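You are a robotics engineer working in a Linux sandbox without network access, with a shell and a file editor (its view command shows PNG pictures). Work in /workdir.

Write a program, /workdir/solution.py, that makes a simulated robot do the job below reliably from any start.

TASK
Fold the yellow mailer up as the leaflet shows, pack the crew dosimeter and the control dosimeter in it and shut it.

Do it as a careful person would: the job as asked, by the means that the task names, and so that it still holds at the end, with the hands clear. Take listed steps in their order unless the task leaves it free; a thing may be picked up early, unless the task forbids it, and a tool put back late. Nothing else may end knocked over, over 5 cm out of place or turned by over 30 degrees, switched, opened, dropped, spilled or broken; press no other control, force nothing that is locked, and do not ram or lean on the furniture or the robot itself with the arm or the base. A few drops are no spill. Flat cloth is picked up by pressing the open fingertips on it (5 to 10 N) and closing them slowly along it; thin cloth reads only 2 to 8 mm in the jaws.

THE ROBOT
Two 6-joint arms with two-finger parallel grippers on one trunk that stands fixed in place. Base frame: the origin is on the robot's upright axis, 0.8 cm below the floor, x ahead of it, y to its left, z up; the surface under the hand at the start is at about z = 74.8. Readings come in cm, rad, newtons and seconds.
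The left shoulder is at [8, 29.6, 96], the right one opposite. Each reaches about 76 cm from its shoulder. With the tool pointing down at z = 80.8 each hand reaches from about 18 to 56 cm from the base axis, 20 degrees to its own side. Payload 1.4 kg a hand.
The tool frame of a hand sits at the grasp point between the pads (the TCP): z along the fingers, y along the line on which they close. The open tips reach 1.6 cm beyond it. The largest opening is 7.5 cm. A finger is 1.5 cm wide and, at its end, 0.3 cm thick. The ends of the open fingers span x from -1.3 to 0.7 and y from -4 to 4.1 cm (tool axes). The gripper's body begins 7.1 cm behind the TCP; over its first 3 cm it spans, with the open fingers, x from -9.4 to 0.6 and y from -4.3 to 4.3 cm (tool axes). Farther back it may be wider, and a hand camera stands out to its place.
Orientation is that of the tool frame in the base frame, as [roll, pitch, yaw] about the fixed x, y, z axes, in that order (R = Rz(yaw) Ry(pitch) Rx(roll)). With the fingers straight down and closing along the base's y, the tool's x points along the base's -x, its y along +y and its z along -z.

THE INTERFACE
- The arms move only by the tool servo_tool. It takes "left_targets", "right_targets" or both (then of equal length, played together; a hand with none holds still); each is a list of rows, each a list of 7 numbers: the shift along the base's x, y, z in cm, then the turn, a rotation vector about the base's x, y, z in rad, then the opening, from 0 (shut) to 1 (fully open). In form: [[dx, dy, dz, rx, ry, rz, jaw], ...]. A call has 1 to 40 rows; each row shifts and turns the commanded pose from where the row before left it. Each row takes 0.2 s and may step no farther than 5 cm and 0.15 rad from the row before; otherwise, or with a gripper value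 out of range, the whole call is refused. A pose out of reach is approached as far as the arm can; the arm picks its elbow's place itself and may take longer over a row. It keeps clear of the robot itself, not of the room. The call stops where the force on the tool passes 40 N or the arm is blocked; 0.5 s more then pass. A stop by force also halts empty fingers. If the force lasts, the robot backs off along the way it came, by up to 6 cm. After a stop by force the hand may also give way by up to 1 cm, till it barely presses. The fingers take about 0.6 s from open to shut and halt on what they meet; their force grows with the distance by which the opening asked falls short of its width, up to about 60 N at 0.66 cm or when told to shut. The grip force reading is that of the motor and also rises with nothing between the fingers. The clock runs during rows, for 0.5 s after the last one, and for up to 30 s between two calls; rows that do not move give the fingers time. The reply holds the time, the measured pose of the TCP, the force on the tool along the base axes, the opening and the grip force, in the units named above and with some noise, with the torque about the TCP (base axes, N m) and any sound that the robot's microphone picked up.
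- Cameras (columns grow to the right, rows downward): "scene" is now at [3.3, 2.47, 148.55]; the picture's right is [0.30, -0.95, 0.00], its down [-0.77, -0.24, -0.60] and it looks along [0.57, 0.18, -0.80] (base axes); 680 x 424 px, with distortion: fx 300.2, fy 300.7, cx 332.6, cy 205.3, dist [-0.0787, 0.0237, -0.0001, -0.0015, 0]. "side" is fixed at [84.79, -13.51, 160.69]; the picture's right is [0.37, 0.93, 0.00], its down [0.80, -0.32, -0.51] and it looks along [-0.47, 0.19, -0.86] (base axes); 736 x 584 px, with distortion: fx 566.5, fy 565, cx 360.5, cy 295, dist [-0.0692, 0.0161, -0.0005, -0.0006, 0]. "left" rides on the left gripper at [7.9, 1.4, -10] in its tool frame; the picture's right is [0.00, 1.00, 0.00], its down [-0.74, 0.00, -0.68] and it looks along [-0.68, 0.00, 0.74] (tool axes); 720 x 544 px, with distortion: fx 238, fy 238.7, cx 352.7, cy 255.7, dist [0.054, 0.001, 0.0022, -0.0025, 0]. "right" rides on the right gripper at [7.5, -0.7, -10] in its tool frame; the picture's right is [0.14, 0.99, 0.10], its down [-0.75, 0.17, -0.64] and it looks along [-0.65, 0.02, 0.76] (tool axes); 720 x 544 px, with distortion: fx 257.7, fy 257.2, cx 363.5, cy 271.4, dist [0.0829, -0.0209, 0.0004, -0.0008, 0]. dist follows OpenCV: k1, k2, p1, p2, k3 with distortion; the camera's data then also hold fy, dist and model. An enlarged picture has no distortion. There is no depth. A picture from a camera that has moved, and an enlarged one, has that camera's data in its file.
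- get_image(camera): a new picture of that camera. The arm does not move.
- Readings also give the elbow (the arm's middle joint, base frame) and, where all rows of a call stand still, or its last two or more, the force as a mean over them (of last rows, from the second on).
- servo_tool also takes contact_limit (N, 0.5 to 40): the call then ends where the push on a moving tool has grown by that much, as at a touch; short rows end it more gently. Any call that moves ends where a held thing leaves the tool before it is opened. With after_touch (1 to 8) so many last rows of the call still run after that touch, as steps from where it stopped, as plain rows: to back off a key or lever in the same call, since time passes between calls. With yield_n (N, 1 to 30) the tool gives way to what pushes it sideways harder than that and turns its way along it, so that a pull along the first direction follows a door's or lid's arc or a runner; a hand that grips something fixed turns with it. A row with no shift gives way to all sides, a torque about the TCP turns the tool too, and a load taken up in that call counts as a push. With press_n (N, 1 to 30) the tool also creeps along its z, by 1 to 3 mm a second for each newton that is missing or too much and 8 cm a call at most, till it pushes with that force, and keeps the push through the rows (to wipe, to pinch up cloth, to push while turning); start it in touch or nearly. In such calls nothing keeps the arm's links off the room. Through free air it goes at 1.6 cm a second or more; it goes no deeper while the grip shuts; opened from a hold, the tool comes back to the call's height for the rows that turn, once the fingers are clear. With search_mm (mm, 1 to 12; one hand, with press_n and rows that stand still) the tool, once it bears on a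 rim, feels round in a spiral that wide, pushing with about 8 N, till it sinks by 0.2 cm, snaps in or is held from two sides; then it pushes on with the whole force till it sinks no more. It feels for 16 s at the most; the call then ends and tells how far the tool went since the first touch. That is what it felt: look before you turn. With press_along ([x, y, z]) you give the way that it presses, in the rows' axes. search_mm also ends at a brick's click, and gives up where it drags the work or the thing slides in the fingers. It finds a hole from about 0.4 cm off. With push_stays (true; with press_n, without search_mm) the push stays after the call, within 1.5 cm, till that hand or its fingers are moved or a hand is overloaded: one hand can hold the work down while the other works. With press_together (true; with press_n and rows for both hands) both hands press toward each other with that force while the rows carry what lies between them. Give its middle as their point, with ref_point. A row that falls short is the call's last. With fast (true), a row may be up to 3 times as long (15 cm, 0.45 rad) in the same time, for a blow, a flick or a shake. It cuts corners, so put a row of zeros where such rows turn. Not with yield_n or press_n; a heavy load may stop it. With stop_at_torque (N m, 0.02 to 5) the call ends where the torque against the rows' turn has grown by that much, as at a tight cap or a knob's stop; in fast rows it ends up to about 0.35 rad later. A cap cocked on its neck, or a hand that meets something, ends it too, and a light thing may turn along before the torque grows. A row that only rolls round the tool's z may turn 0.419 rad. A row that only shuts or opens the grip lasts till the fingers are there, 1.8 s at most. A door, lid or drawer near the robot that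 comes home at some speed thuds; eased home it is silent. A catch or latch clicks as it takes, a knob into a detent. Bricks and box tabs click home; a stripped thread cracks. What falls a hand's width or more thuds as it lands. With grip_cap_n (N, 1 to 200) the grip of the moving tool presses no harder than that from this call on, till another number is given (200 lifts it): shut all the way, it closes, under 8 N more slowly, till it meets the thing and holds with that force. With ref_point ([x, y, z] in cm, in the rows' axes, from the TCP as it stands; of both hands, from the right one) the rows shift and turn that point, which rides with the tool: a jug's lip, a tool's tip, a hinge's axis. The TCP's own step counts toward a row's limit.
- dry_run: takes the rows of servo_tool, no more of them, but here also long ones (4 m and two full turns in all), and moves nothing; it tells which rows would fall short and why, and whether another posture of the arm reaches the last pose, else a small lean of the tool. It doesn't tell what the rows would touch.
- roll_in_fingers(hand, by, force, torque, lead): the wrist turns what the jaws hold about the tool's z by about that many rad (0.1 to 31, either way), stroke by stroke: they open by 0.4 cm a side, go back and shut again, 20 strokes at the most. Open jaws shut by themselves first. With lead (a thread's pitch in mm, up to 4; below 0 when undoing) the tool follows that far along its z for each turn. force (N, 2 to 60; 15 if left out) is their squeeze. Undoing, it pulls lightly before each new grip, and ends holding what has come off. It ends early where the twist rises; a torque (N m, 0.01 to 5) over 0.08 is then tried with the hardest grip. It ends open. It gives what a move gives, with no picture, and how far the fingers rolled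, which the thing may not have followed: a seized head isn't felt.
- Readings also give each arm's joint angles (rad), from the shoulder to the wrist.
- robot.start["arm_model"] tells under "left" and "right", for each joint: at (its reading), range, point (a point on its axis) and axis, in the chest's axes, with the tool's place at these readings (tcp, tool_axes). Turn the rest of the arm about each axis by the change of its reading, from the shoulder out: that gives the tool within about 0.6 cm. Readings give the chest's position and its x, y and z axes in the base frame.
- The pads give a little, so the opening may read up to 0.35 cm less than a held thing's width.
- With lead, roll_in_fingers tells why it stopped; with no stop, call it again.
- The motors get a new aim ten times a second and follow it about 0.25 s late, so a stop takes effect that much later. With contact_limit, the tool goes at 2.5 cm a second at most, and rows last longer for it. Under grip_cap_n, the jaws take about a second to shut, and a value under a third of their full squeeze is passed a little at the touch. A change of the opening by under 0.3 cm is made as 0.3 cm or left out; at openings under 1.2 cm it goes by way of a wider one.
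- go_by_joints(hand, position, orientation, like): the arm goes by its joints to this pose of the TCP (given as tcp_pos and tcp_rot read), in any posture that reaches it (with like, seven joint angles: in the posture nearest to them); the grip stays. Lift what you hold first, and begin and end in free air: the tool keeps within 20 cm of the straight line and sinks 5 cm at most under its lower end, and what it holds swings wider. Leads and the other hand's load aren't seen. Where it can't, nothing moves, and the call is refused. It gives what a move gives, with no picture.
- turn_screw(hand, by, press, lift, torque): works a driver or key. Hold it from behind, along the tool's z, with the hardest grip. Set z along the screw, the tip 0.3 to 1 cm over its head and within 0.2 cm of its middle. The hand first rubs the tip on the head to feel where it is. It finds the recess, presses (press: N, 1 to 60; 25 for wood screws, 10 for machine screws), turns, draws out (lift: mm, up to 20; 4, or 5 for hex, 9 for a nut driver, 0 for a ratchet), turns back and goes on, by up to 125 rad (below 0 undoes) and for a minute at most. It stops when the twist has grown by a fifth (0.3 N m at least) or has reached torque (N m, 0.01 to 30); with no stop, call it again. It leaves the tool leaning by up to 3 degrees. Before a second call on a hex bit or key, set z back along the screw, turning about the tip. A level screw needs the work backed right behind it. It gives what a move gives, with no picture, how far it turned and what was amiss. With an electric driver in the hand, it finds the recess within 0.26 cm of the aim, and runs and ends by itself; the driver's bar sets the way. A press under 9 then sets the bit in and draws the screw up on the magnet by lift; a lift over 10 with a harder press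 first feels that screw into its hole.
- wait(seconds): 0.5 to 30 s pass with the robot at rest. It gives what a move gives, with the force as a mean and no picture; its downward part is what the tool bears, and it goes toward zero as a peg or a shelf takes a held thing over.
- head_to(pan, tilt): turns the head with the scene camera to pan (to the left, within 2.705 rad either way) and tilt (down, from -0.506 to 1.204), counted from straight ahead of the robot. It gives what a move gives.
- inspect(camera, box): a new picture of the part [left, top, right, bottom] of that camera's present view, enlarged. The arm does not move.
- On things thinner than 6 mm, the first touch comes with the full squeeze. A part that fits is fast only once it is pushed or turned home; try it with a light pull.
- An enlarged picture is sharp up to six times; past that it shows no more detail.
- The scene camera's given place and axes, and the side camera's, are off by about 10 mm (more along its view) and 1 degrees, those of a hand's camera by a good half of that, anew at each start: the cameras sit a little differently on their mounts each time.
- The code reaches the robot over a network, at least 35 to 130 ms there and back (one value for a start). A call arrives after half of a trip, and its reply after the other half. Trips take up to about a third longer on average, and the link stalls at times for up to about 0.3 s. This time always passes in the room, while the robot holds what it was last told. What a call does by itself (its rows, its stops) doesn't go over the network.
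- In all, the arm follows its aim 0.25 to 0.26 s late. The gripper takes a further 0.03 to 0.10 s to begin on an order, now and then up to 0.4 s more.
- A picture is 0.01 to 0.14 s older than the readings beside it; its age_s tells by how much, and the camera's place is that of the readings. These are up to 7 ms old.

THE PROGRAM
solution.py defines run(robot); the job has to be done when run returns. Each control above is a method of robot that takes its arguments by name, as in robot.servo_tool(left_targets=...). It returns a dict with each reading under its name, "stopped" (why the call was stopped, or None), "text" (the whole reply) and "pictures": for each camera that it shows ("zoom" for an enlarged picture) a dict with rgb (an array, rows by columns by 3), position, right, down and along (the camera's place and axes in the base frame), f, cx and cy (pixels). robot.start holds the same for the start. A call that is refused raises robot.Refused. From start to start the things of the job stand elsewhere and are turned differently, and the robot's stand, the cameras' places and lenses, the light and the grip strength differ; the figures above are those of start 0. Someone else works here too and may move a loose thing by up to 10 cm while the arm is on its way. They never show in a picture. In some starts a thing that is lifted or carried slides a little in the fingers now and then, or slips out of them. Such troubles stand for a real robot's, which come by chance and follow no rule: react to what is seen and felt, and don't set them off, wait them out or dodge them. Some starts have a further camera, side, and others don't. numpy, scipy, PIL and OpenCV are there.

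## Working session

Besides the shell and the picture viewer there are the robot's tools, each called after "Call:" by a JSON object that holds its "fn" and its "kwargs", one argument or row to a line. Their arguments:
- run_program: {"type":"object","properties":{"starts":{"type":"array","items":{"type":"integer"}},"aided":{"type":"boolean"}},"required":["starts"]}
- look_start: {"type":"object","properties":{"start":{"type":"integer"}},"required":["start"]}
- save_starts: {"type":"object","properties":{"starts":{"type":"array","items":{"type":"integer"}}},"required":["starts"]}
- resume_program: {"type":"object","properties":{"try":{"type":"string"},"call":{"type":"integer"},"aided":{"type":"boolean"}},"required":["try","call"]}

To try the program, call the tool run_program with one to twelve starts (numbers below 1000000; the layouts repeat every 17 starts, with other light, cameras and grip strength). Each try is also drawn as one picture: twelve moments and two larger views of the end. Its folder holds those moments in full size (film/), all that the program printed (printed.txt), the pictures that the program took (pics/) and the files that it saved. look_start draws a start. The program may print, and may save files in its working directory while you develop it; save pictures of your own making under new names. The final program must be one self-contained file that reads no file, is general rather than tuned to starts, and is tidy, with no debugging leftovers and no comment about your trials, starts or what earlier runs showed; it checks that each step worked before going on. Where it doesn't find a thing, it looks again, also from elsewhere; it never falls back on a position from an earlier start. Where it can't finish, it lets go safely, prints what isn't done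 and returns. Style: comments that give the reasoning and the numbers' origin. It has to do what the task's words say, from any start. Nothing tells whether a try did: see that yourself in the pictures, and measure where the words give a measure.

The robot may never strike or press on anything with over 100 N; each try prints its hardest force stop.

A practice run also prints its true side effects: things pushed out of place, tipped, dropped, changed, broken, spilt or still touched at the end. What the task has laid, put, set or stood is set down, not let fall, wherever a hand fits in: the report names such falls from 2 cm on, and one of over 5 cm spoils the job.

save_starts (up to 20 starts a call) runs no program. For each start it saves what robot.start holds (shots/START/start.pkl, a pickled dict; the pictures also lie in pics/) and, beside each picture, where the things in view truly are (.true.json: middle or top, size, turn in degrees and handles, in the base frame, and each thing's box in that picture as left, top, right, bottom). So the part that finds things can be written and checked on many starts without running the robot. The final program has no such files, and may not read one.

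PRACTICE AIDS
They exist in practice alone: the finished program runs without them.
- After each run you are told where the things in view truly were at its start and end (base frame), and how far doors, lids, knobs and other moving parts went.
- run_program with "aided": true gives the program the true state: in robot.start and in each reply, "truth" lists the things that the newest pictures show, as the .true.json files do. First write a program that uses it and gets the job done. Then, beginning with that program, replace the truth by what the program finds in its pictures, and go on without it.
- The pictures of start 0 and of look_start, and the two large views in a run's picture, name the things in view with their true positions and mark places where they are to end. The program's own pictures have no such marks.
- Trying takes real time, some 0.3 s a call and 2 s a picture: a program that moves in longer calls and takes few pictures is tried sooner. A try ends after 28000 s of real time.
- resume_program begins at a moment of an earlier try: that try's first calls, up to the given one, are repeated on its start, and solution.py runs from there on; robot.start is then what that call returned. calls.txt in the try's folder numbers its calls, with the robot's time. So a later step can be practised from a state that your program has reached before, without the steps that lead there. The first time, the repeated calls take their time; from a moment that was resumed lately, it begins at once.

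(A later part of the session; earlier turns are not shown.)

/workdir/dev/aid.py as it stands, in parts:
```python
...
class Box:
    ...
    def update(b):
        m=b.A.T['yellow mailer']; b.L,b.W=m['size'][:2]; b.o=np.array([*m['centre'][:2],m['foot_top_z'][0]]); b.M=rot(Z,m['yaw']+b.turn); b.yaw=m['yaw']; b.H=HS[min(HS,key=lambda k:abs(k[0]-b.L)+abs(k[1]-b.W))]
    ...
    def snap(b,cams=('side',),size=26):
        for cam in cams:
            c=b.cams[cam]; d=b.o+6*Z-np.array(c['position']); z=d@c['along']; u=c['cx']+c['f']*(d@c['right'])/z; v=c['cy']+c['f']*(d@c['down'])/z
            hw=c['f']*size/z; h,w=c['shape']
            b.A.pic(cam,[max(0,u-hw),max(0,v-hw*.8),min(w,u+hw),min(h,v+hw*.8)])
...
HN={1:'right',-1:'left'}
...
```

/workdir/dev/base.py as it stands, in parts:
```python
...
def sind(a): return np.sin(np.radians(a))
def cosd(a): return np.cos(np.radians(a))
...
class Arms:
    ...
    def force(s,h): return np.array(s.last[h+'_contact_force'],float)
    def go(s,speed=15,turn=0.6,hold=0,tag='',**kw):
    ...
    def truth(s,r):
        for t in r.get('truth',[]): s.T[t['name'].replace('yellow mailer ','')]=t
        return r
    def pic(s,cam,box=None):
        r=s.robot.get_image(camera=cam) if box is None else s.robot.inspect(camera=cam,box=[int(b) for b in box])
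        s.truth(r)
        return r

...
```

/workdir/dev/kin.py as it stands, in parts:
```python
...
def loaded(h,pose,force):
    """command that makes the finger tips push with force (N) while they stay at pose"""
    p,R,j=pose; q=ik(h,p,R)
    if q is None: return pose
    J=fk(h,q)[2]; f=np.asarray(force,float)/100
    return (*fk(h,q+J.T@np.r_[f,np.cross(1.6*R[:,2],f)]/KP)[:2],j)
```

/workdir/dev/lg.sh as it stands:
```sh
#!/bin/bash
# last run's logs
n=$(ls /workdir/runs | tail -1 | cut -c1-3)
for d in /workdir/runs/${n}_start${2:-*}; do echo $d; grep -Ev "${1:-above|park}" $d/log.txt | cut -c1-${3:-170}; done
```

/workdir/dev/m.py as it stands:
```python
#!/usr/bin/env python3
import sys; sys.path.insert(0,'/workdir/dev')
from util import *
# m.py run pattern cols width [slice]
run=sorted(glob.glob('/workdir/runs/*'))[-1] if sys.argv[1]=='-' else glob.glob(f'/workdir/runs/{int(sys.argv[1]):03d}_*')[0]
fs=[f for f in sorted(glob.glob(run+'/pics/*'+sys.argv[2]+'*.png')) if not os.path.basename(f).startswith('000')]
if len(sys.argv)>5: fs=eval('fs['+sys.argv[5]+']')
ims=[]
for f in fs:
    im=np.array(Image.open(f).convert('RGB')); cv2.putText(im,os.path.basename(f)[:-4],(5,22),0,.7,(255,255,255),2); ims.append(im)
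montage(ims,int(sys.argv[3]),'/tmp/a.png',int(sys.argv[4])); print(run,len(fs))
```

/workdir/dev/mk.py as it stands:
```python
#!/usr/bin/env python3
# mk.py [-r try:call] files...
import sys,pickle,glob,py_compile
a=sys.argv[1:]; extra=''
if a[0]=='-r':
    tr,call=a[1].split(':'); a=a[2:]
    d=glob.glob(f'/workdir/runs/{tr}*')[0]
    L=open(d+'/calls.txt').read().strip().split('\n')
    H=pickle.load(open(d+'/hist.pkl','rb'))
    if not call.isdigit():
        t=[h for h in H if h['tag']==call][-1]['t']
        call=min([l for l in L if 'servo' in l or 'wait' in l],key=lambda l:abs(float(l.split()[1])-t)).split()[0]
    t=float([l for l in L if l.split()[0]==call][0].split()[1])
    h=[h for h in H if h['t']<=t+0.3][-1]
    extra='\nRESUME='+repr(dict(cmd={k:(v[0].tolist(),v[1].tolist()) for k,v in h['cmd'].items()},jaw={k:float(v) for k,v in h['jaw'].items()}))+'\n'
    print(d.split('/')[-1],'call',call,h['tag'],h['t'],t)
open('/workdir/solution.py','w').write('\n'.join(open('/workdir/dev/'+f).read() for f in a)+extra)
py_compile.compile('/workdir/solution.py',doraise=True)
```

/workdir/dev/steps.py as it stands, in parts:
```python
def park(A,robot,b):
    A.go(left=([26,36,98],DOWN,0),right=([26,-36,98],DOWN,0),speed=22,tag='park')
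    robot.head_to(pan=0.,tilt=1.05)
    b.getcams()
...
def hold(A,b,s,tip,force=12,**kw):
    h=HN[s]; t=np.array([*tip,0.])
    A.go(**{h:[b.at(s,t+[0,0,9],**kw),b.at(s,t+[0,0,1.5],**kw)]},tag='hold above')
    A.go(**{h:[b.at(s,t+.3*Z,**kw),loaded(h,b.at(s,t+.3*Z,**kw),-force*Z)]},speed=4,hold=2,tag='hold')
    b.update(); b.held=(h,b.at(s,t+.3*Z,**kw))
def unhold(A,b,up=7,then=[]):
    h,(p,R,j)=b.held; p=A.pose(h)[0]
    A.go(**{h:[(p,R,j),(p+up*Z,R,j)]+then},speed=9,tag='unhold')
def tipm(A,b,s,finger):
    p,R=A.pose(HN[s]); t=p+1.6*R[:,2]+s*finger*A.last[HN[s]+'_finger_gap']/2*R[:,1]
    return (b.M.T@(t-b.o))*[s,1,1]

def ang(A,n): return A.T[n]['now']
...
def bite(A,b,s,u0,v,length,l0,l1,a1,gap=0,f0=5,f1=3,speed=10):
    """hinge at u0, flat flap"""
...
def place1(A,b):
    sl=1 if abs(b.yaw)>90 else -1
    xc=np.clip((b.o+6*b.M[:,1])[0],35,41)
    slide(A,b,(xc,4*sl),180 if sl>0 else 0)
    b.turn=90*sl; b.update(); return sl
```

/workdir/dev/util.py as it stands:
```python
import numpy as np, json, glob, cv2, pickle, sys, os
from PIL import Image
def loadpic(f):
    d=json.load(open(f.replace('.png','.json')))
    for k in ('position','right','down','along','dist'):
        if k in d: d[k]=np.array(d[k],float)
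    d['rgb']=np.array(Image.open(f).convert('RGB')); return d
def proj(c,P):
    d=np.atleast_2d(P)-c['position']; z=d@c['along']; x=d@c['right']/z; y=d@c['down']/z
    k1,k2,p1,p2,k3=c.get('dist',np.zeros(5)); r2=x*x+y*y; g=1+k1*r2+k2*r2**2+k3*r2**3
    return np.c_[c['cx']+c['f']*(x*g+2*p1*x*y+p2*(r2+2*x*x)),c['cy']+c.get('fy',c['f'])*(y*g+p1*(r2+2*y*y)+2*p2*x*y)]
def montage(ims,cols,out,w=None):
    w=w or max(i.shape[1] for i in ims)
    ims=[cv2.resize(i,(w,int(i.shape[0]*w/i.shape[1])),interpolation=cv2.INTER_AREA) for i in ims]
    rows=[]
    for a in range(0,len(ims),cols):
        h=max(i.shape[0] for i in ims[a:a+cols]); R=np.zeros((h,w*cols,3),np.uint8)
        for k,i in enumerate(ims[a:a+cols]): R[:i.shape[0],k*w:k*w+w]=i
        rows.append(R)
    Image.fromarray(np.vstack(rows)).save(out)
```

```bash
cd /workdir && dev/lg.sh 'park|slide|tips|placed' 4 150; dev/lg.sh 'park|slide|tips|placed|above|off' 1 150 | head -14
```

```text
/workdir/runs/028_start4
8.9 slid | l e[0.3 0.2 0.9] F[1. 2. 5.] g0.0 | r e[-0.4  0.9  1.2] F[-2. -0.  4.] g0.0 :: [34.8, 4.1, 73.2] 178/0 
14.0 hold above | r e[0.2 0.1 0.3] F[1. 1. 0.] g0.0 :: [34.7, 4.1, 73.2] 178/0 
16.6 hold | r e[2.  2.5 3.4] F[ 0.  0. 13.] g0.0 :: [34.7, 4.1, 73.2] 178/0 
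17.9 edge above | l e[-0.1  0.1  0.3] F[-2.  1. -0.] g0.0 :: [34.7, 4.1, 73.2] 178/0 
20.5 edge push | l e[-0.4  3.1  0.1] F[-1.  7.  5.] g0.0 :: [34.7, 4.1, 73.2] 178/0 
   contact [-0.2 -0.  -0. ]
21.9 edge up | l e[-0.4  2.3  0.4] F[-3.  6.  1.] g0.0 :: [34.7, 4.0, 74.3] 178/10 F=5 B=10
23.6 edge off | l e[-0.2 -0.  -0.2] F[ 0. -0.  0.] g0.0 :: [34.7, 4.1, 73.2] 178/0 
25.2 edge above | l e[ 0.  -0.   0.3] F[-2.  1.  0.] g0.0 :: [34.7, 4.1, 73.2] 178/0 
27.8 edge push | l e[-0.6  3.5  0.5] F[-2.  8.  2.] g0.0 :: [34.7, 4.1, 73.2] 178/0 
   contact [-0.2 -0.1  0.1]
29.2 edge up | l e[-0.3  2.2  0.5] F[-3.  6.  0.] g0.0 :: [34.7, 4.0, 74.3] 178/10 F=5 B=10
31.1 edge off | l e[-0.2 -0.  -0.2] F[ 2. -1. -0.] g0.0 :: [34.7, 4.1, 73.2] 178/0 
32.1 edge above | l e[0.  0.2 0.1] F[-0.  0.  1.] g0.0 :: [34.7, 4.1, 73.2] 178/0 
34.7 edge push | l e[-0.3  2.7 -0.1] F[-1.  7.  3.] g0.0 :: [34.7, 4.1, 73.2] 178/0 
   contact [-0.3 -0.1 -0. ]
36.0 edge up | l e[-0.2  0.2 -0.3] F[-0. -0. -1.] g0.0 :: [34.7, 4.1, 73.2] 178/0 
37.6 edge off | l e[-0.2  0.  -0.3] F[ 1. -0. -1.] g0.0 :: [34.7, 4.1, 73.2] 178/0 
38.8 edge above | l e[-0.1 -0.   0.1] F[-1. -0.  1.] g0.0 :: [34.7, 4.1, 73.2] 178/0 
41.4 edge push | l e[-0.   2.2 -0.2] F[-1.  6.  2.] g0.0 :: [34.7, 4.1, 73.2] 178/0 
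   contact [-0.3 -0.1 -0. ]
43.5 edge up | l e[-0.3  0.2 -0.3] F[ 0.  0. -1.] g0.0 :: [34.7, 4.1, 73.2] 178/0 
45.3 edge off | l e[-0.2  0.  -0.4] F[-1. -1. -0.] g0.0 :: [34.7, 4.1, 73.2] 178/0 
48.5 unhold | r e[ 0.1  0.2 -0.1] F[ 3.  1. -1.] g0.0 :: [34.7, 4.1, 73.2] 178/0 
50.7 hold above | l e[-0.1 -0.1  0.2] F[-0.  1.  1.] g0.0 :: [34.7, 4.1, 73.2] 178/0 
53.3 hold | l e[ 1.3 -2.4  2.8] F[-1.  0. 11.] g0.0 :: [34.7, 4.1, 73.1] 178/0 
55.0 edge above | r e[0.1 0.3 0.1] F[ 0. -0.  1.] g0.0 :: [34.7, 4.1, 73.1] 178/0 
57.4 edge push | r e[-0.5 -2.5  0. ] F[-1. -6.  0.] g0.0 :: [34.7, 4.1, 73.1] 178/0 
   contact [-0.4 -0.1 -0.1]
58.8 edge up | r e[-0.7 -1.8  0.3] F[-2. -4. -0.] g0.0 :: [34.7, 4.1, 73.1] 178/0 B=3 lid=6 tuck=3
60.4 edge off | r e[-0.1 -0.  -0.2] F[ 1.  0. -1.] g0.0 :: [34.7, 4.1, 73.1] 178/0 
61.9 edge above | r e[-0.   0.1  0.1] F[-1. -2.  0.] g0.0 :: [34.7, 4.1, 73.1] 178/0 
64.5 edge push | r e[-0.7 -2.7  0.1] F[ 0. -5.  2.] g0.0 :: [34.7, 4.2, 73.1] 178/0 
   contact [-0.6  0.1 -0.3]
65.9 edge up | r e[0.  0.  0.1] F[-1.  0.  1.] g0.0 :: [34.8, 4.3, 73.1] 178/0 
67.9 edge off | r e[-0.2  0.  -0.1] F[-1.  0. -0.] g0.0 :: [34.8, 4.3, 73.1] 178/0 
68.8 edge above | r e[ 0.1 -0.1  0.1] F[0. 0. 2.] g0.0 :: [34.8, 4.3, 73.1] 178/0 
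71.2 edge push | r e[-0.1 -2.3 -0. ] F[-1. -8.  4.] g0.0 :: [34.8, 4.5, 73.1] 178/0 
   contact [-0.4  0.   0.1]
72.6 edge up | r e[-0.4 -1.9 -0.4] F[ 0. -4.  0.] g0.0 :: [34.8, 4.5, 73.1] 178/0 B=2 lid=6 tuck=2
74.0 edge off | r e[-0.1 -0.  -0.2] F[ 2. -0. -1.] g0.0 :: [34.8, 4.5, 73.1] 178/0 
75.1 edge above | r e[0.1 0.  0.1] F[0. 0. 1.] g0.0 :: [34.8, 4.5, 73.1] 178/0 
77.5 edge push | r e[ 0.2 -2.3  0. ] F[ 1. -7.  3.] g0.0 :: [34.8, 4.5, 73.1] 178/0 
   contact [-0.   0.1  0.2]
79.7 edge up | r e[-0.2 -0.1 -0.3] F[-0.  1.  0.] g0.0 :: [34.8, 4.5, 73.1] 178/0 
81.2 edge off | r e[0.  0.2 0.1] F[-1. -1. -1.] g0.0 :: [34.8, 4.5, 73.1] 178/0 
85.3 unhold | l e[ 0.  -0.2 -0.3] F[-0. -0.  0.] g0.0 :: [34.8, 4.4, 73.1] 178/0 
/workdir/runs/028_start1
8.8 slid | l e[1.1 0.1 0.9] F[0. 3. 6.] g0.0 | r e[-1.2  0.3  1.4] F[-3. -0.  5.] g0.0 :: [34.8, 4.2, 74.6] 175/0 
14.6 slid | l e[ 1.9 -1.1  1.1] F[ 1. -1.  6.] g0.0 | r e[-1.9 -0.2  0.9] F[-4. -2.  5.] g0.0 :: [34.8, 4.2, 74.7] 177/0 
22.7 hold | r e[1.9 2.5 3.4] F[ 0. -1. 14.] g0.0 :: [34.8, 4.1, 74.7] 177/0 
26.8 edge push | l e[-0.3  2.9  0.2] F[-1.  7.  4.] g0.0 :: [34.8, 4.1, 74.7] 177/0 
   contact [-0.5  0.   0.1]
28.2 edge up | l e[-0.4  2.3  0.3] F[-3.  4.  1.] g0.0 :: [34.8, 4.0, 75.8] 177/11 F=5 B=11
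34.3 edge push | l e[-0.4  3.1  0.4] F[-0.  6.  2.] g0.0 :: [34.8, 4.2, 74.7] 177/0 
   contact [-0.6  0.1 -0.1]
35.8 edge up | l e[-0.3  2.2  0.6] F[1. 4. 1.] g0.0 :: [34.8, 4.0, 75.8] 177/11 F=6 B=11
41.4 edge push | l e[-0.1  2.4  0.1] F[-0.  6.  4.] g0.0 :: [34.8, 4.2, 74.7] 177/0 
   contact [-0.6  0.   0.2]
42.8 edge up | l e[-0.   0.5 -0.4] F[-1.  0.  0.] g0.0 :: [34.8, 4.2, 74.7] 177/0 
48.2 edge push | l e[0.1 2.1 0.2] F[-0.  7.  4.] g0.0 :: [34.8, 4.2, 74.7] 177/0 
```

```bash
cd /workdir && for s in 0 1 4 12; do grep 'edge up' runs/028_start$s/log.txt | sed 's/.*:: .*\] //' | tr '\n' '|'; echo; done; grep -h contact runs/028_start*/log.txt | tr -d '\n' | sed 's/contact//g; s/  */ /g'
```

```text
-4/11 F=4 B=11|-4/0 |-4/0 |-4/0 |-4/0 B=4 lid=5|-4/0 B=4 lid=6 tuck=2|-4/0 B=3 lid=5|-4/0 |
177/11 F=5 B=11|177/11 F=6 B=11|177/0 |177/0 |177/0 B=3 lid=6 tuck=3|177/0 B=3 lid=7 tuck=3|177/0 B=2 lid=6 tuck=3|177/0 |
178/10 F=5 B=10|178/10 F=5 B=10|178/0 |178/0 |178/0 B=3 lid=6 tuck=3|178/0 |178/0 B=2 lid=6 tuck=2|178/0 |
179/12 F=5 B=12|179/12 F=5 B=12|179/11 F=4 B=11|179/0 |179/0 B=4 lid=5 tuck=2|179/0 B=4 lid=6 tuck=2|179/0 B=3 lid=5 tuck=2|179/0 |
 [-0.8 0.1 -0. ] [-0.8 0.2 -0.2] [-0.7 0.1 0.1] [-0.5 0.2 0.2] [-0.4 0. -0.1] [-0.3 0. -0.1] [-0.3 0. 0. ] [-0.3 -0.1 0.1] [-0.5 0. 0.1] [-0.6 0.1 -0.1] [-0.6 0. 0.2] [-0.5 -0. 0.4] [-0.1 -0.1 -0. ] [-0.1 0.1 -0.1] [-0.2 -0.3 0.1] [-0.2 0. 0.3] [-0.7 0. -0. ] [-0.6 -0. -0.1] [-0.5 -0.1 0.1] [-0.5 0.2 0.3] [ 0.1 -0.2 -0.1] [ 0.2 -0.1 0.1] [ 0.1 -0.3 -0.1] [-0. -0.3 -0.1] [-0.2 -0. -0. ] [-0.2 -0.1 0.1] [-0.3 -0.1 -0. ] [-0.3 -0.1 -0. ] [-0.4 -0.1 -0.1] [-0.6 0.1 -0.3] [-0.4 0. 0.1] [-0. 0.1 0.2]
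```

```bash
cd /workdir/dev && sed -i 's/(xc,4\*sl)/(xc,7*sl)/' steps.py && cat >> steps.py <<'E'
def polar(u0,v,r,a,off=.3): return np.array([u0+r*cosd(a)+off*sind(a),v,.1+r*sind(a)-off*cosd(a)*(a>90)])
def scoop(A,b,s,u0,v,length,gap=0,deep=1.8):
    h=HN[s]; N=-s*b.M[:,0]; at=lambda r,a,l=30:b.at(s,polar(u0,v,r,a),lean=l,gap=gap,finger=-1)
    A.go(**{h:b.at(s,(u0+length+1.6,v,1.2),lean=30,gap=gap,finger=-1)},tag='scoop above')
    A.go(**{h:[loaded(h,at(length+1.3,0),-3*Z),loaded(h,at(length-.5,0),-2*Z+3*N),loaded(h,at(length-.8,15),2*N),at(length-deep*.8,35),at(length-deep,60)]},speed=4,turn=.3,tag='scoop')
    return at
def front_up(A,b,s):
    L,W,H=b.L,b.W,b.H; h=HN[s]
    hold(A,b,-s,(W/2-2.5,-2.6),lean=25,force=12)
    for _ in range(3):
        bite(A,b,s,W/2,-2.6,H,0,-18,38)
        if ang(A,'front wall')>3: break
    at=scoop(A,b,s,W/2,-2.6,H); r=H-1.8
    A.go(**{h:[at(r,a) for a in (80,100,120,140,160,178)]},speed=6,hold=2,tag='F over')
    A.go(**{h:[at(r,a) for a in (160,140,120,100,80)]+[b.at(s,(W/2+4,-2.6,8),lean=25)]},speed=8,tag='F done')
    unhold(A,b,7,[b.at(-s,(18,0,8),lean=10)]); b.update()
def lid_up(A,b,s):
    L,W,H=b.L,b.W,b.H; h=HN[s]; u0=1.5*W+H-.2; t=.89*H
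    hold(A,b,-s,(-W/2-H-2.5,0),lean=25,force=12)
    for _ in range(3):
        bite(A,b,s,u0,0,t,0,-18,38)
        if ang(A,'tuck flap')>3: break
    at=scoop(A,b,s,u0,0,t,gap=3,deep=2.4)
    def grip(chord,lean,gap=0):
        c=polar(W/2,0,H+W-.2+.4*sind(chord),chord,0)
        return b.at(s,c+(t-2.4)*np.array([sind(lean),0,cosd(lean)]),lean=lean,gap=gap)
    A.go(**{h:[grip(0,20,2),grip(0,15)]},grip_cap_n=15,hold=4,speed=5,tag='pinch')
    unhold(A,b,4); hold(A,b,-s,(W/2-3.5,0),lean=25,force=12)
    A.go(**{h:[grip(c,15-c*.35) for c in range(10,91,10)]},speed=12,tag='lid lifted'); b.snap()
    p,R,_=grip(90,-16)
    A.go(**{h:[grip(c,15-c*.35) for c in (75,60,45,35)]+[grip(35,3,3)]},speed=12,tag='lid back')
    A.go(**{h:[(grip(35,3)[0]+4*Z,),b.at(s,(u0+6,0,13),lean=30)]},tag='lid free'); b.snap()
def back_over(A,b,s):
    L,W,H=b.L,b.W,b.H; h=HN[s]; r=H-1.7; at=lambda a,l,r=r:b.at(s,polar(W/2,0,r,a),lean=l)
    A.go(**{h:[b.at(s,(1.5*W+H+3,0,2),lean=62),b.at(s,(W/2+H,0,1.3),lean=62)]},tag='under lid'); b.snap()
    A.go(**{h:[at(35,62),at(55,60),at(75,55),at(95,50)]},speed=5,tag='B 95'); b.snap()
    A.go(**{h:[at(112,45)]},speed=5,tag='B 112'); b.snap()
    unhold(A,b,0,[b.at(-s,(W/2-1,0,H+1.5),lean=30),b.at(-s,(W/2+12,0,H+3),lean=30)]); b.snap()
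    A.go(**{h:[at(130,40),at(150,35),at(165,30),at(180,30)]},speed=5,hold=2,tag='B over'); b.snap()
    A.go(**{h:[at(160,32),at(140,36),at(120,42),at(100,50),at(80,50),b.at(s,(W/2+10,0,5),lean=45)]},speed=6,tag='B done'); b.snap()
E
cat > e8.py <<'E'
def main(robot):
    A=Arms(robot); b=Box(A)
    park(A,robot,b)
    sl=place1(A,b); L,W,H=b.L,b.W,b.H
    A.go(left=b.at(-1,(14,0,9),lean=10),right=b.at(1,(14,0,9),lean=10),tag='placed')
    front_up(A,b,-sl); lid_up(A,b,sl); back_over(A,b,sl)
E
./mk.py base.py kin.py aid.py steps.py e8.py
```

```text
(no output)
```

Call:
{"fn": "run_program", "kwargs": {
  "starts": [4],
  "aided": true
}}

```text
start 4: the program ran to its end; ended at 100 s after 51 calls; force stops 0; side effects: cm box is still touched; picture: runs/029_start4/film.png
truly, at the start (base frame, cm): yellow mailer middle [34.5, 8.2, 73.1], turned 167.0 degrees; crew dosimeter middle [39.2, 33.5, 74.0], turned 178.0 degrees; yellow mailer inside top [34.4, 7.7, 73.2], turned 167.0 degrees; control dosimeter middle [24.7, -35.6, 74.0], turned 143.0 degrees; yellow mailer lid middle [30.3, -9.6, 73.1], turned to 0.0 degrees (shut 90.0, open 0.0); yellow mailer left lid wing middle [39.1, -12.0, 73.1], turned to 0.0 degrees (shut 90.0, open 0.0); yellow mailer back wall middle [32.4, -0.8, 73.1], turned to -0.0 degrees (shut 90.0, open 0.0); yellow mailer tuck flap middle [28.3, -18.1, 73.1], turned to -0.0 degrees (shut 90.0, open 0.0); yellow mailer right lid wing middle [21.3, -7.8, 73.1], turned to 0.0 degrees (shut 90.0, open 0.0); yellow mailer left back ear middle [42.5, -3.0, 73.1], turned to 0.0 degrees (shut 90.0, open 0.0); yellow mailer right back ear middle [22.3, 1.8, 73.1], turned to 0.0 degrees (shut 90.0, open 0.0); yellow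 mailer left outer wall middle [44.8, 5.7, 73.1], turned to 0.0 degrees (shut 90.0, open 0.0); yellow mailer left wall top middle [47.8, 5.0, 73.1], turned to 0.0 degrees (shut 90.0, open 0.0); yellow mailer right outer wall middle [24.1, 10.6, 73.1], turned to -0.0 degrees (shut 90.0, open 0.0); yellow mailer left inner wall middle [50.8, 4.3, 73.1], turned to 0.0 degrees (shut 90.0, open 0.0); yellow mailer right wall top middle [21.1, 11.3, 73.1], turned to -0.0 degrees (shut 90.0, open 0.0)
truly, at the end (base frame, cm): yellow mailer middle [34.8, 7.1, 73.1], turned 177.0 degrees; crew dosimeter middle [39.2, 33.5, 74.0], turned 178.0 degrees; yellow mailer inside top [34.8, 6.6, 73.2], turned 177.0 degrees; control dosimeter middle [24.7, -35.6, 74.0], turned 143.0 degrees; yellow mailer front wall middle [35.3, 16.2, 73.2], turned to 0.0 degrees (shut 90.0, open 0.0); yellow mailer right outer wall middle [24.2, 7.6, 73.2], turned to 0.0 degrees (shut 90.0, open 0.0); yellow mailer right front ear middle [24.9, 16.6, 73.2], turned to 0.0 degrees (shut 90.0, open 0.0); yellow mailer left outer wall middle [45.5, 6.6, 73.2], turned to 0.0 degrees (shut 90.0, open 0.0); yellow mailer left front ear middle [45.6, 15.6, 73.2], turned to 0.0 degrees (shut 90.0, open 0.0); yellow mailer back wall middle [34.4, -2.1, 73.1], turned to -0.0 degrees (shut 90.0, open 0.0); yellow mailer right wall top middle [21.1, 7.7, 73.2], turned to -0.0 degrees (shut 90.0, open 0.0); yellow mailer left wall top middle [48.6, 6.4, 73.2], turned to -0.0 degrees (shut 90.0, open 0.0); yellow mailer right back ear middle [24.1, -1.5, 73.2], turned to 0.0 degrees (shut 90.0, open 0.0); yellow mailer left back ear middle [44.8, -2.4, 73.2], turned to 0.0 degrees (shut 90.0, open 0.0); yellow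 mailer right inner wall middle [18.1, 7.8, 73.1], turned to -0.0 degrees (shut 90.0, open 0.0); yellow mailer left inner wall middle [51.6, 6.3, 73.2], turned to -0.0 degrees (shut 90.0, open 0.0)
truly, parts that move: yellow mailer lid turns from 90 (shut) to 0 (open) degrees: 0 at the start, 0 to 0 on the way, 0 at the end; yellow mailer left lid wing turns from 90 (shut) to 0 (open) degrees: 0 at the start, 0 to 0.1 on the way, 0.1 at the end; yellow mailer back wall turns from 90 (shut) to 0 (open) degrees: -0 at the start, -0 to -0 on the way, -0 at the end; yellow mailer tuck flap turns from 90 (shut) to 0 (open) degrees: -0 at the start, -0 to 0.3 on the way, 0 at the end; yellow mailer right lid wing turns from 90 (shut) to 0 (open) degrees: 0 at the start, 0 to 0.1 on the way, 0.1 at the end; yellow mailer left back ear turns from 90 (shut) to 0 (open) degrees: 0 at the start, 0 to 0 on the way, 0 at the end; yellow mailer right back ear turns from 90 (shut) to 0 (open) degrees: 0 at the start, 0 to 0 on the way, 0 at the end; yellow mailer left outer wall turns from 90 (shut) to 0 (open) degrees: 0 at the start, 0 to 0 on the way, 0 at the end
IK! lid lifted right 16 18 -1 None
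HALT lid lifted ['right hand out of reach, approached as far as the arm can: row 15 (row 15: joint 4 at its end (1 is at the shoulder); short by 1.3 cm and 0.017 rad)']
```

```bash
cd /workdir && dev/lg.sh 'park|slid|tips|placed|above' 4 150; dev/m.py - zoom 4 400
```

```text
/workdir/runs/029_start4
22.6 hold | r e[2.  3.6 4.1] F[ 0. -1. 16.] g0.0 :: [34.9, 7.1, 73.1] 177/0 
26.1 edge push | l e[-0.5  2.9  0.1] F[1. 8. 5.] g0.0 :: [34.9, 7.1, 73.1] 177/0 
   contact [-0.2 -0.   0. ]
27.5 edge up | l e[ 0.  -0.   0.1] F[0. 0. 0.] g0.0 :: [34.9, 7.1, 73.1] 177/0 
29.3 edge off | l e[-0.2  0.1 -0.2] F[ 1.  0. -0.] g0.0 :: [34.9, 7.1, 73.1] 177/0 
32.8 edge push | l e[-0.5  2.9  0. ] F[0. 7. 3.] g0.0 :: [34.9, 7.0, 73.1] 177/0 
   contact [-0.2 -0.1 -0. ]
34.2 edge up | l e[-0.   0.1 -0.1] F[-1.  2.  1.] g0.0 :: [34.9, 7.0, 73.1] 177/0 
36.0 edge off | l e[-0.2  0.  -0.3] F[ 2. -1. -0.] g0.0 :: [34.9, 7.0, 73.1] 177/0 
39.5 edge push | l e[-0.4  3.   0. ] F[-1.  7.  8.] g0.0 :: [34.9, 7.0, 73.2] 177/0 
   contact [-0.1  0.1 -0. ]
40.9 edge up | l e[ 0. -0. -0.] F[-2.  2.  1.] g0.0 :: [34.9, 7.0, 73.1] 177/0 
42.7 edge off | l e[-0.2  0.1 -0.3] F[-0. -1. -0.] g0.0 :: [34.9, 7.0, 73.1] 177/0 
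47.2 scoop | l e[-0.   0.1 -0.4] F[ 2.  1. -0.] g0.0 :: [34.9, 7.0, 73.1] 177/0 
50.6 F over | l e[-0.2  0.1  0.1] F[ 0.  0. -0.] g0.0 :: [34.9, 7.0, 73.1] 177/0 
53.0 F done | l e[-0.2  0.  -0.3] F[ 0. -1. -1.] g0.0 :: [34.9, 7.0, 73.1] 177/0 
56.7 unhold | r e[-0.1  0.2 -0.1] F[ 2. -0. -0.] g0.0 :: [34.9, 7.0, 73.1] 177/0 
62.7 hold | l e[ 1.6 -3.2  4.1] F[-0.  0. 12.] g0.0 :: [34.9, 7.0, 73.2] 177/0 
66.8 edge push | r e[-0.7 -2.4 -0.1] F[ 1. -6. -0.] g0.0 :: [34.9, 7.0, 73.2] 177/0 
   contact [-0.6 -0.  -0.1]
68.2 edge up | r e[-0.   0.   0.1] F[-2. -1.  1.] g0.0 :: [34.9, 7.0, 73.2] 177/0 
70.0 edge off | r e[-0.2  0.1 -0.1] F[ 1.  1. -0.] g0.0 :: [34.9, 7.0, 73.2] 177/0 
73.5 edge push | r e[-0.7 -2.4 -0.1] F[-1. -6.  1.] g0.0 :: [34.9, 7.0, 73.2] 177/0 
   contact [-0.6  0.  -0.1]
74.9 edge up | r e[0.1 0.  0.2] F[ 2. -1. -1.] g0.0 :: [34.9, 7.0, 73.2] 177/0 
76.6 edge off | r e[-0.1  0.1 -0. ] F[ 1. -0.  0.] g0.0 :: [34.9, 7.0, 73.2] 177/0 
80.2 edge push | r e[-0.6 -2.5 -0. ] F[ 0. -6.  3.] g0.0 :: [34.9, 7.0, 73.2] 177/0 
   contact [-0.6  0.1 -0.1]
81.6 edge up | r e[0.1 0.  0.2] F[-1. -0.  1.] g0.0 :: [34.9, 7.0, 73.2] 177/0 
83.3 edge off | r e[-0.1  0.  -0.1] F[ 1.  0. -0.] g0.0 :: [34.9, 7.0, 73.2] 177/0 
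87.7 scoop | r e[-0.2 -0.  -0.2] F[ 0. -1. -1.] g3.0 :: [34.9, 7.0, 73.2] 177/0 
89.7 pinch | r e[-0.1  0.2 -0.1] F[-1. -0.  1.] g0.03 :: [34.9, 7.0, 73.2] 177/0 
91.6 unhold | l e[-0.4  0.2 -0.6] F[ 1. -1. -1.] g0.0 :: [34.9, 7.1, 73.2] 177/0 
96.4 hold | l e[ 0.9 -1.8  2.3] F[-1. -0. 10.] g0.0 :: [34.8, 7.1, 73.1] 177/0 
100.0 lid lifted | r e[0. 0. 0.] F[-1. -0.  0.] g0.03 right hand out of reach, approached as far as the arm can: row 15 (row 15: joint 4 at its  :: [3Traceback (most recent call last):
  File "/workdir/dev/m.py", line 11, in <module>
    montage(ims,int(sys.argv[3]),'/tmp/a.png',int(sys.argv[4])); print(run,len(fs))
    ~~~~~~~^^^^^^^^^^^^^^^^^^^^^^^^^^^^^^^^^^^^^^^^^^^^^^^^^^^^
  File "/workdir/dev/util.py", line 20, in montage
    Image.fromarray(np.vstack(rows)).save(out)
                    ~~~~~~~~~^^^^^^
    return _nx.concatenate(arrs, 0, dtype=dtype, casting=casting)
           ~~~~~~~~~~~~~~~^^^^^^^^^^^^^^^^^^^^^^^^^^^^^^^^^^^^^^^
ValueError: need at least one array to concatenate
```

View /tmp/a.png

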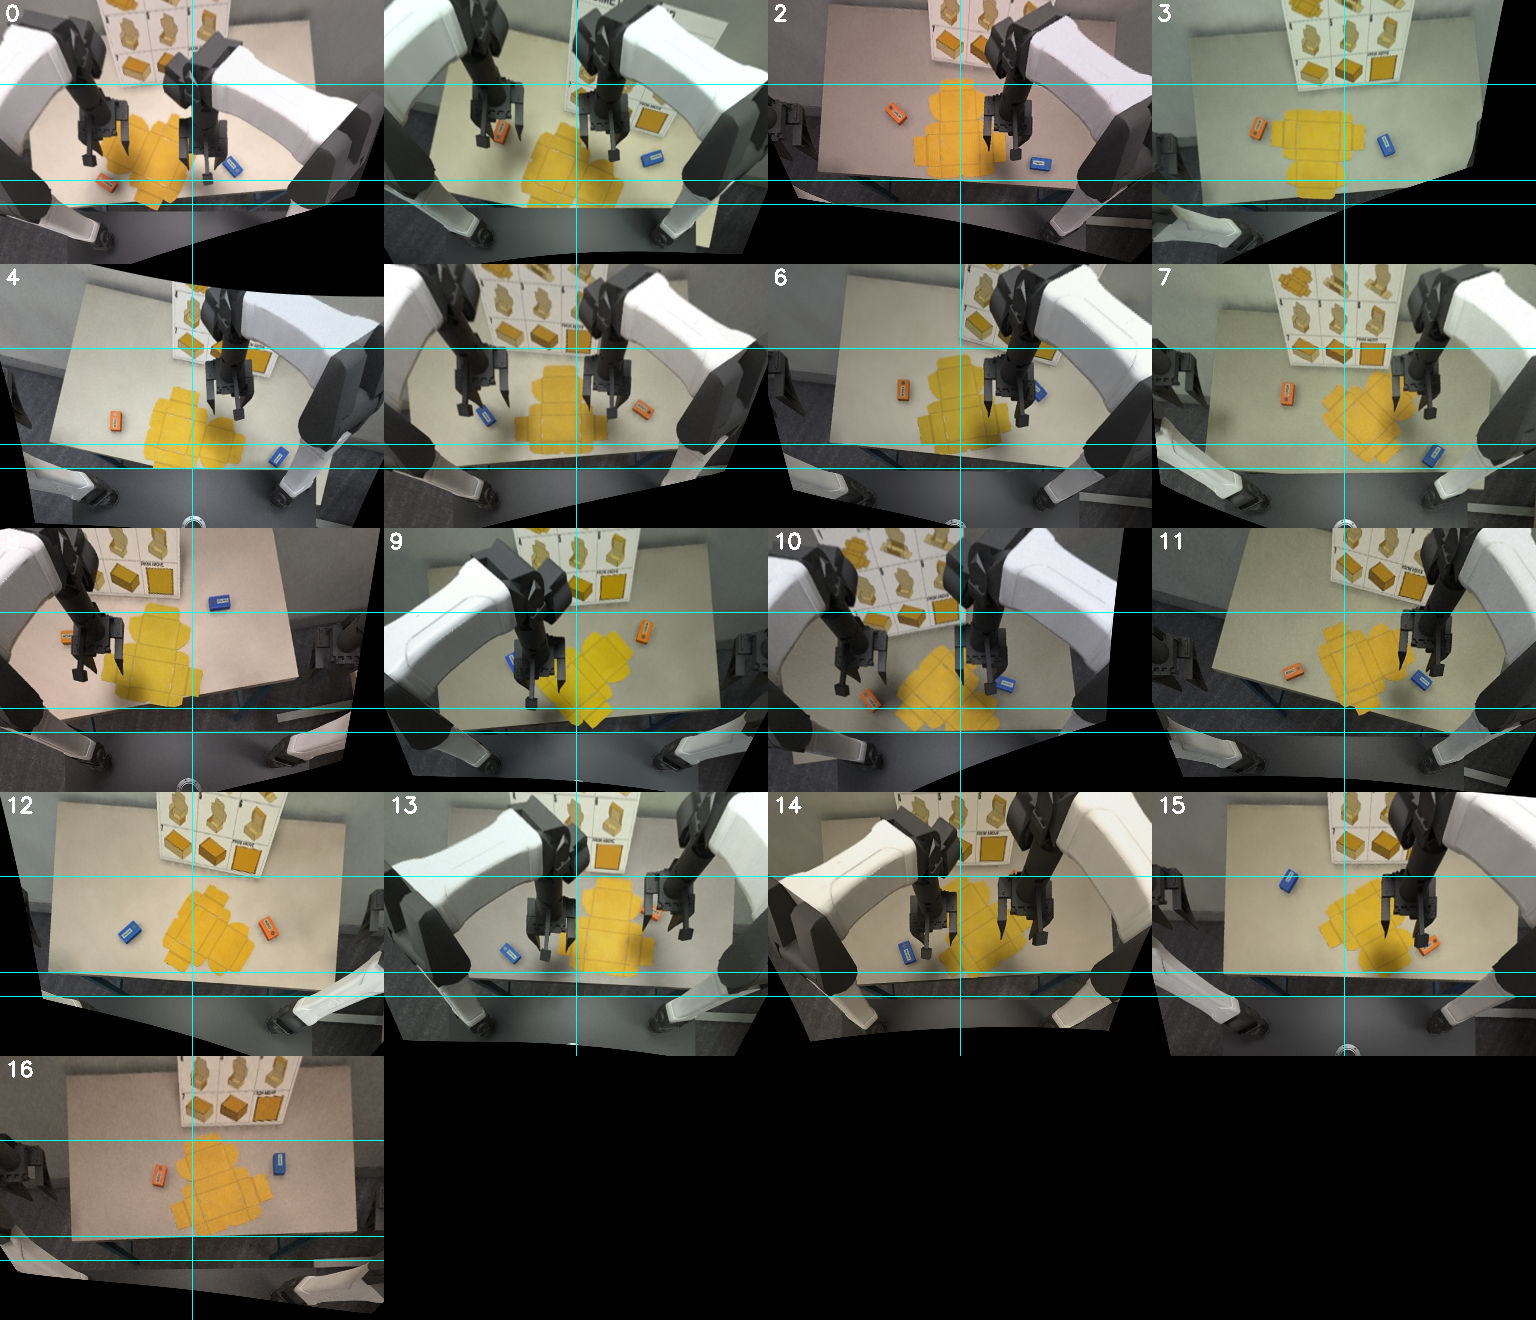

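```bash
cd /workdir/dev && cat > e9.py <<'E'
def main(robot):
    A=Arms(robot); A.pic('side'); A.pic('scene'); b=Box(A); b.turn=90; b.update(); L,W,H=b.L,b.W,b.H
    s=-1; h=HN[s]; N=-s*b.M[:,0]; n=-X; length=H
    for l0,gap,f,pitch in ((0,0,5,0),(0,0,2.5,0),(0,0,9,0),(8,3,5,0),(-12,0,5,0),(20,3,5,0),(0,3,5,0)):
        b.update(); e=np.array([W/2+H,-2.6,0])
        at=lambda t,l:b.at(s,t,lean=l,gap=gap,finger=-1,pitch=pitch)
        A.go(**{h:[at(e-1.2*n+1.2*Z,l0)]},tag='edge above')
        A.go(**{h:[loaded(h,at(e-1.2*n,l0),-3*Z),loaded(h,at(e+.8*n,l0),-3*Z+3*N),loaded(h,at(e+.8*n,l0),-2.5*Z+5*N)]},speed=4,turn=.2,tag='edge push')
        t=tipm(A,b,s,-1); out=[]
        if (l0,gap,f)==(0,0,5): A.pic('left'); A.pic('left',[270,180,390,280]); A.pic('side')
        arc=lambda a:t+length*((1-cosd(a))*n+sind(a)*Z)
        for a in (0,2,4,6,8,11,14,17):
            A.go(**{h:loaded(h,at(arc(a),l0-a/2),f*N)},speed=4,tag='step')
            out.append(f"{tipm(A,b,s,-1)[2]-t[2]:.2f}/{ang(A,'front wall'):.1f}/{A.force(h)[1]:.0f}")
            if tipm(A,b,s,-1)[0]<arc(a)[0]-.7: break
        print(l0,gap,f,*out)
        A.go(**{h:[at(arc(20),l0),at(e-2*n+3*Z,10)]},speed=8,tag='edge off')
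E
./mk.py -r 029:$(grep -n servo ../runs/029_start4/calls.txt | awk '$2>22.5&&$2<22.7{split($1,a,":");print a[2]}') base.py kin.py aid.py steps.py e9.py || head -16 ../runs/029_start4/calls.txt
```

```text
029_start4 call 13 hold 22.6 22.6
```

Call:
{"fn": "resume_program", "kwargs": {
  "try": "029_start4",
  "call": 13,
  "aided": true
}}

```text
start 4: the program ran to its end; ended at 92 s after 69 calls; force stops 0; side effects: cm box is still touched; picture: runs/030_start4/film.png
truly, at the start (base frame, cm): yellow mailer middle [34.5, 8.2, 73.1], turned 167.0 degrees; crew dosimeter middle [39.2, 33.5, 74.0], turned 178.0 degrees; yellow mailer inside top [34.4, 7.7, 73.2], turned 167.0 degrees; control dosimeter middle [24.7, -35.6, 74.0], turned 143.0 degrees; yellow mailer lid middle [30.3, -9.6, 73.1], turned to 0.0 degrees (shut 90.0, open 0.0); yellow mailer left lid wing middle [39.1, -12.0, 73.1], turned to 0.0 degrees (shut 90.0, open 0.0); yellow mailer back wall middle [32.4, -0.8, 73.1], turned to -0.0 degrees (shut 90.0, open 0.0); yellow mailer tuck flap middle [28.3, -18.1, 73.1], turned to -0.0 degrees (shut 90.0, open 0.0); yellow mailer right lid wing middle [21.3, -7.8, 73.1], turned to 0.0 degrees (shut 90.0, open 0.0); yellow mailer left back ear middle [42.5, -3.0, 73.1], turned to 0.0 degrees (shut 90.0, open 0.0); yellow mailer right back ear middle [22.3, 1.8, 73.1], turned to 0.0 degrees (shut 90.0, open 0.0); yellow mailer left outer wall middle [44.8, 5.7, 73.1], turned to 0.0 degrees (shut 90.0, open 0.0); yellow mailer left wall top middle [47.8, 5.0, 73.1], turned to 0.0 degrees (shut 90.0, open 0.0); yellow mailer right outer wall middle [24.1, 10.6, 73.1], turned to -0.0 degrees (shut 90.0, open 0.0); yellow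 mailer left inner wall middle [50.8, 4.3, 73.1], turned to 0.0 degrees (shut 90.0, open 0.0); yellow mailer right wall top middle [21.1, 11.3, 73.1], turned to -0.0 degrees (shut 90.0, open 0.0)
truly, at the end (base frame, cm): yellow mailer middle [34.9, 6.8, 73.1], turned 177.0 degrees; crew dosimeter middle [39.2, 33.5, 74.0], turned 178.0 degrees; yellow mailer inside top [34.9, 6.3, 73.2], turned 177.0 degrees; control dosimeter middle [24.7, -35.6, 74.0], turned 143.0 degrees; yellow mailer back wall middle [34.5, -2.4, 73.2], turned to 0.0 degrees (shut 90.0, open 0.0); yellow mailer front wall middle [35.3, 15.9, 73.2], turned to -0.0 degrees (shut 90.0, open 0.0); yellow mailer right back ear middle [24.1, -1.8, 73.2], turned to 0.0 degrees (shut 90.0, open 0.0); yellow mailer right front ear middle [24.9, 16.3, 73.2], turned to 0.0 degrees (shut 90.0, open 0.0); yellow mailer right outer wall middle [24.2, 7.3, 73.2], turned to 0.0 degrees (shut 90.0, open 0.0); yellow mailer left back ear middle [44.8, -2.7, 73.2], turned to 0.0 degrees (shut 90.0, open 0.0); yellow mailer lid middle [34.0, -11.5, 73.2], turned to -0.0 degrees (shut 90.0, open 0.0); yellow mailer right wall top middle [21.2, 7.4, 73.2], turned to -0.0 degrees (shut 90.0, open 0.0); yellow mailer left outer wall middle [45.5, 6.3, 73.2], turned to 0.0 degrees (shut 90.0, open 0.0); yellow mailer left front ear middle [45.6, 15.3, 73.2], turned to 0.0 degrees (shut 90.0, open 0.0); yellow mailer right lid wing middle [24.9, -11.3, 73.2], turned to 0.0 degrees (shut 90.0, open 0.0); yellow mailer right inner wall middle [18.1, 7.5, 73.2], turned to -0.0 degrees (shut 90.0, open 0.0)
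truly, parts that move: yellow mailer lid turns from 90 (shut) to 0 (open) degrees: 0 at the start, 0 to 0 on the way, -0 at the end; yellow mailer left lid wing turns from 90 (shut) to 0 (open) degrees: 0 at the start, 0 to 0 on the way, 0 at the end; yellow mailer back wall turns from 90 (shut) to 0 (open) degrees: -0 at the start, -0 to -0 on the way, 0 at the end; yellow mailer tuck flap turns from 90 (shut) to 0 (open) degrees: -0 at the start, -0 to -0 on the way, 0 at the end; yellow mailer right lid wing turns from 90 (shut) to 0 (open) degrees: 0 at the start, 0 to 0 on the way, 0 at the end; yellow mailer left back ear turns from 90 (shut) to 0 (open) degrees: 0 at the start, 0 to 0 on the way, 0 at the end; yellow mailer right back ear turns from 90 (shut) to 0 (open) degrees: 0 at the start, 0 to 0 on the way, 0 at the end; yellow mailer left outer wall turns from 90 (shut) to 0 (open) degrees: 0 at the start, 0 to 0 on the way, 0 at the end
0 0 5 0.02/0.1/5 0.01/-0.0/5 0.07/0.5/4 0.35/3.2/5 0.44/3.9/5 0.79/7.1/4 1.22/-0.0/-0
0 0 2.5 0.02/-0.0/1 0.03/0.0/4 0.13/1.0/2 0.27/2.0/2 0.43/4.0/4 0.70/6.4/4 0.95/8.8/3 1.35/0.0/0
0 0 9 0.01/-0.0/8 0.01/-0.0/8 0.09/0.7/7 0.20/1.6/8 0.47/4.5/8 0.76/7.1/9 1.27/0.2/0
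8 3 5 0.01/0.1/4 0.00/0.1/5 0.06/0.9/6 0.16/1.8/4 0.37/4.0/5 0.61/6.2/5 0.86/8.9/5 1.20/12.4/6
-12 0 5 -0.00/0.0/3 0.00/0.0/4 0.18/1.2/4 0.47/4.3/4 0.65/6.2/6 0.92/8.9/5 1.23/12.0/6 1.50/14.7/6
20 3 5 0.02/0.0/5 0.06/0.0/5 0.08/0.0/3 0.67/-0.0/0
0 3 5 0.10/-0.0/0
```

```bash
cd /workdir/dev && cat > e9.py <<'E'
def main(robot):
    A=Arms(robot); A.pic('side'); A.pic('scene'); b=Box(A); b.turn=90; b.update(); L,W,H=b.L,b.W,b.H
    s=-1; h=HN[s]; N=-s*b.M[:,0]; n=-X; length=H
    C=[(l,0,5,0,0,0,0) for l in (0,-8,-16,-24)]+[(l,3,5,0,0,0,0) for l in (-8,4,12)]
    C+=[(l,g,5,0,p,a,0) for l,g in ((-8,0),(8,3)) for p in (-25,25) for a in (-12,0,12)]
    C+=[(l,g,5,p,p,a,a) for l,g in ((-8,0),(8,3)) for p,a in ((0,30),(0,-30),(15,0),(-15,0))]
    for c in C:
        l0,gap,f,p0,p1,z0,z1=c
        b.update(); e=np.array([W/2+H,-2.6,0])
        at=lambda t,l,k=0:b.at(s,t,lean=l,gap=gap,finger=-1,pitch=p0+k*(p1-p0),az=z0+k*k*(z1-z0))
        A.go(**{h:[at(e-1.2*n+1.2*Z,l0)]},tag='edge above')
        A.go(**{h:[loaded(h,at(e-1.2*n,l0),-3*Z),loaded(h,at(e+.8*n,l0),-3*Z+3*N),loaded(h,at(e+.8*n,l0),-2.5*Z+4*N)]},speed=4,turn=.2,tag='edge push')
        t=tipm(A,b,s,-1); out=[f'{t[0]-e[0]:.1f}']
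        arc=lambda a:t+length*((1-cosd(a))*n+sind(a)*Z)
        A.go(**{h:[loaded(h,at(arc(k*14),l0-k*7,k),f*N) for k in (0,.33,.66,1)]},speed=8,turn=.7,tag='step')
        out.append(f"z{np.degrees(np.arcsin((tipm(A,b,s,-1)[2]-t[2])/H)):.1f}")
        for w in (.5,.5,1,2,0):
            out.append(f"{ang(A,'front wall'):.1f}")
            if not w or ang(A,'front wall')<2: break
            A.last=robot.wait(seconds=w); A.truth(A.last)
        print(c,*out)
        A.go(**{h:[at(arc(14),l0),at(e-2*n+2*Z,l0)]},speed=8,tag='edge off')
E
./mk.py -r 029:13 base.py kin.py aid.py steps.py e9.py; ./m.py - zoom 1 700
```

```text
029_start4 call 13 hold 22.6 22.6
/workdir/runs/030_start4 1
```

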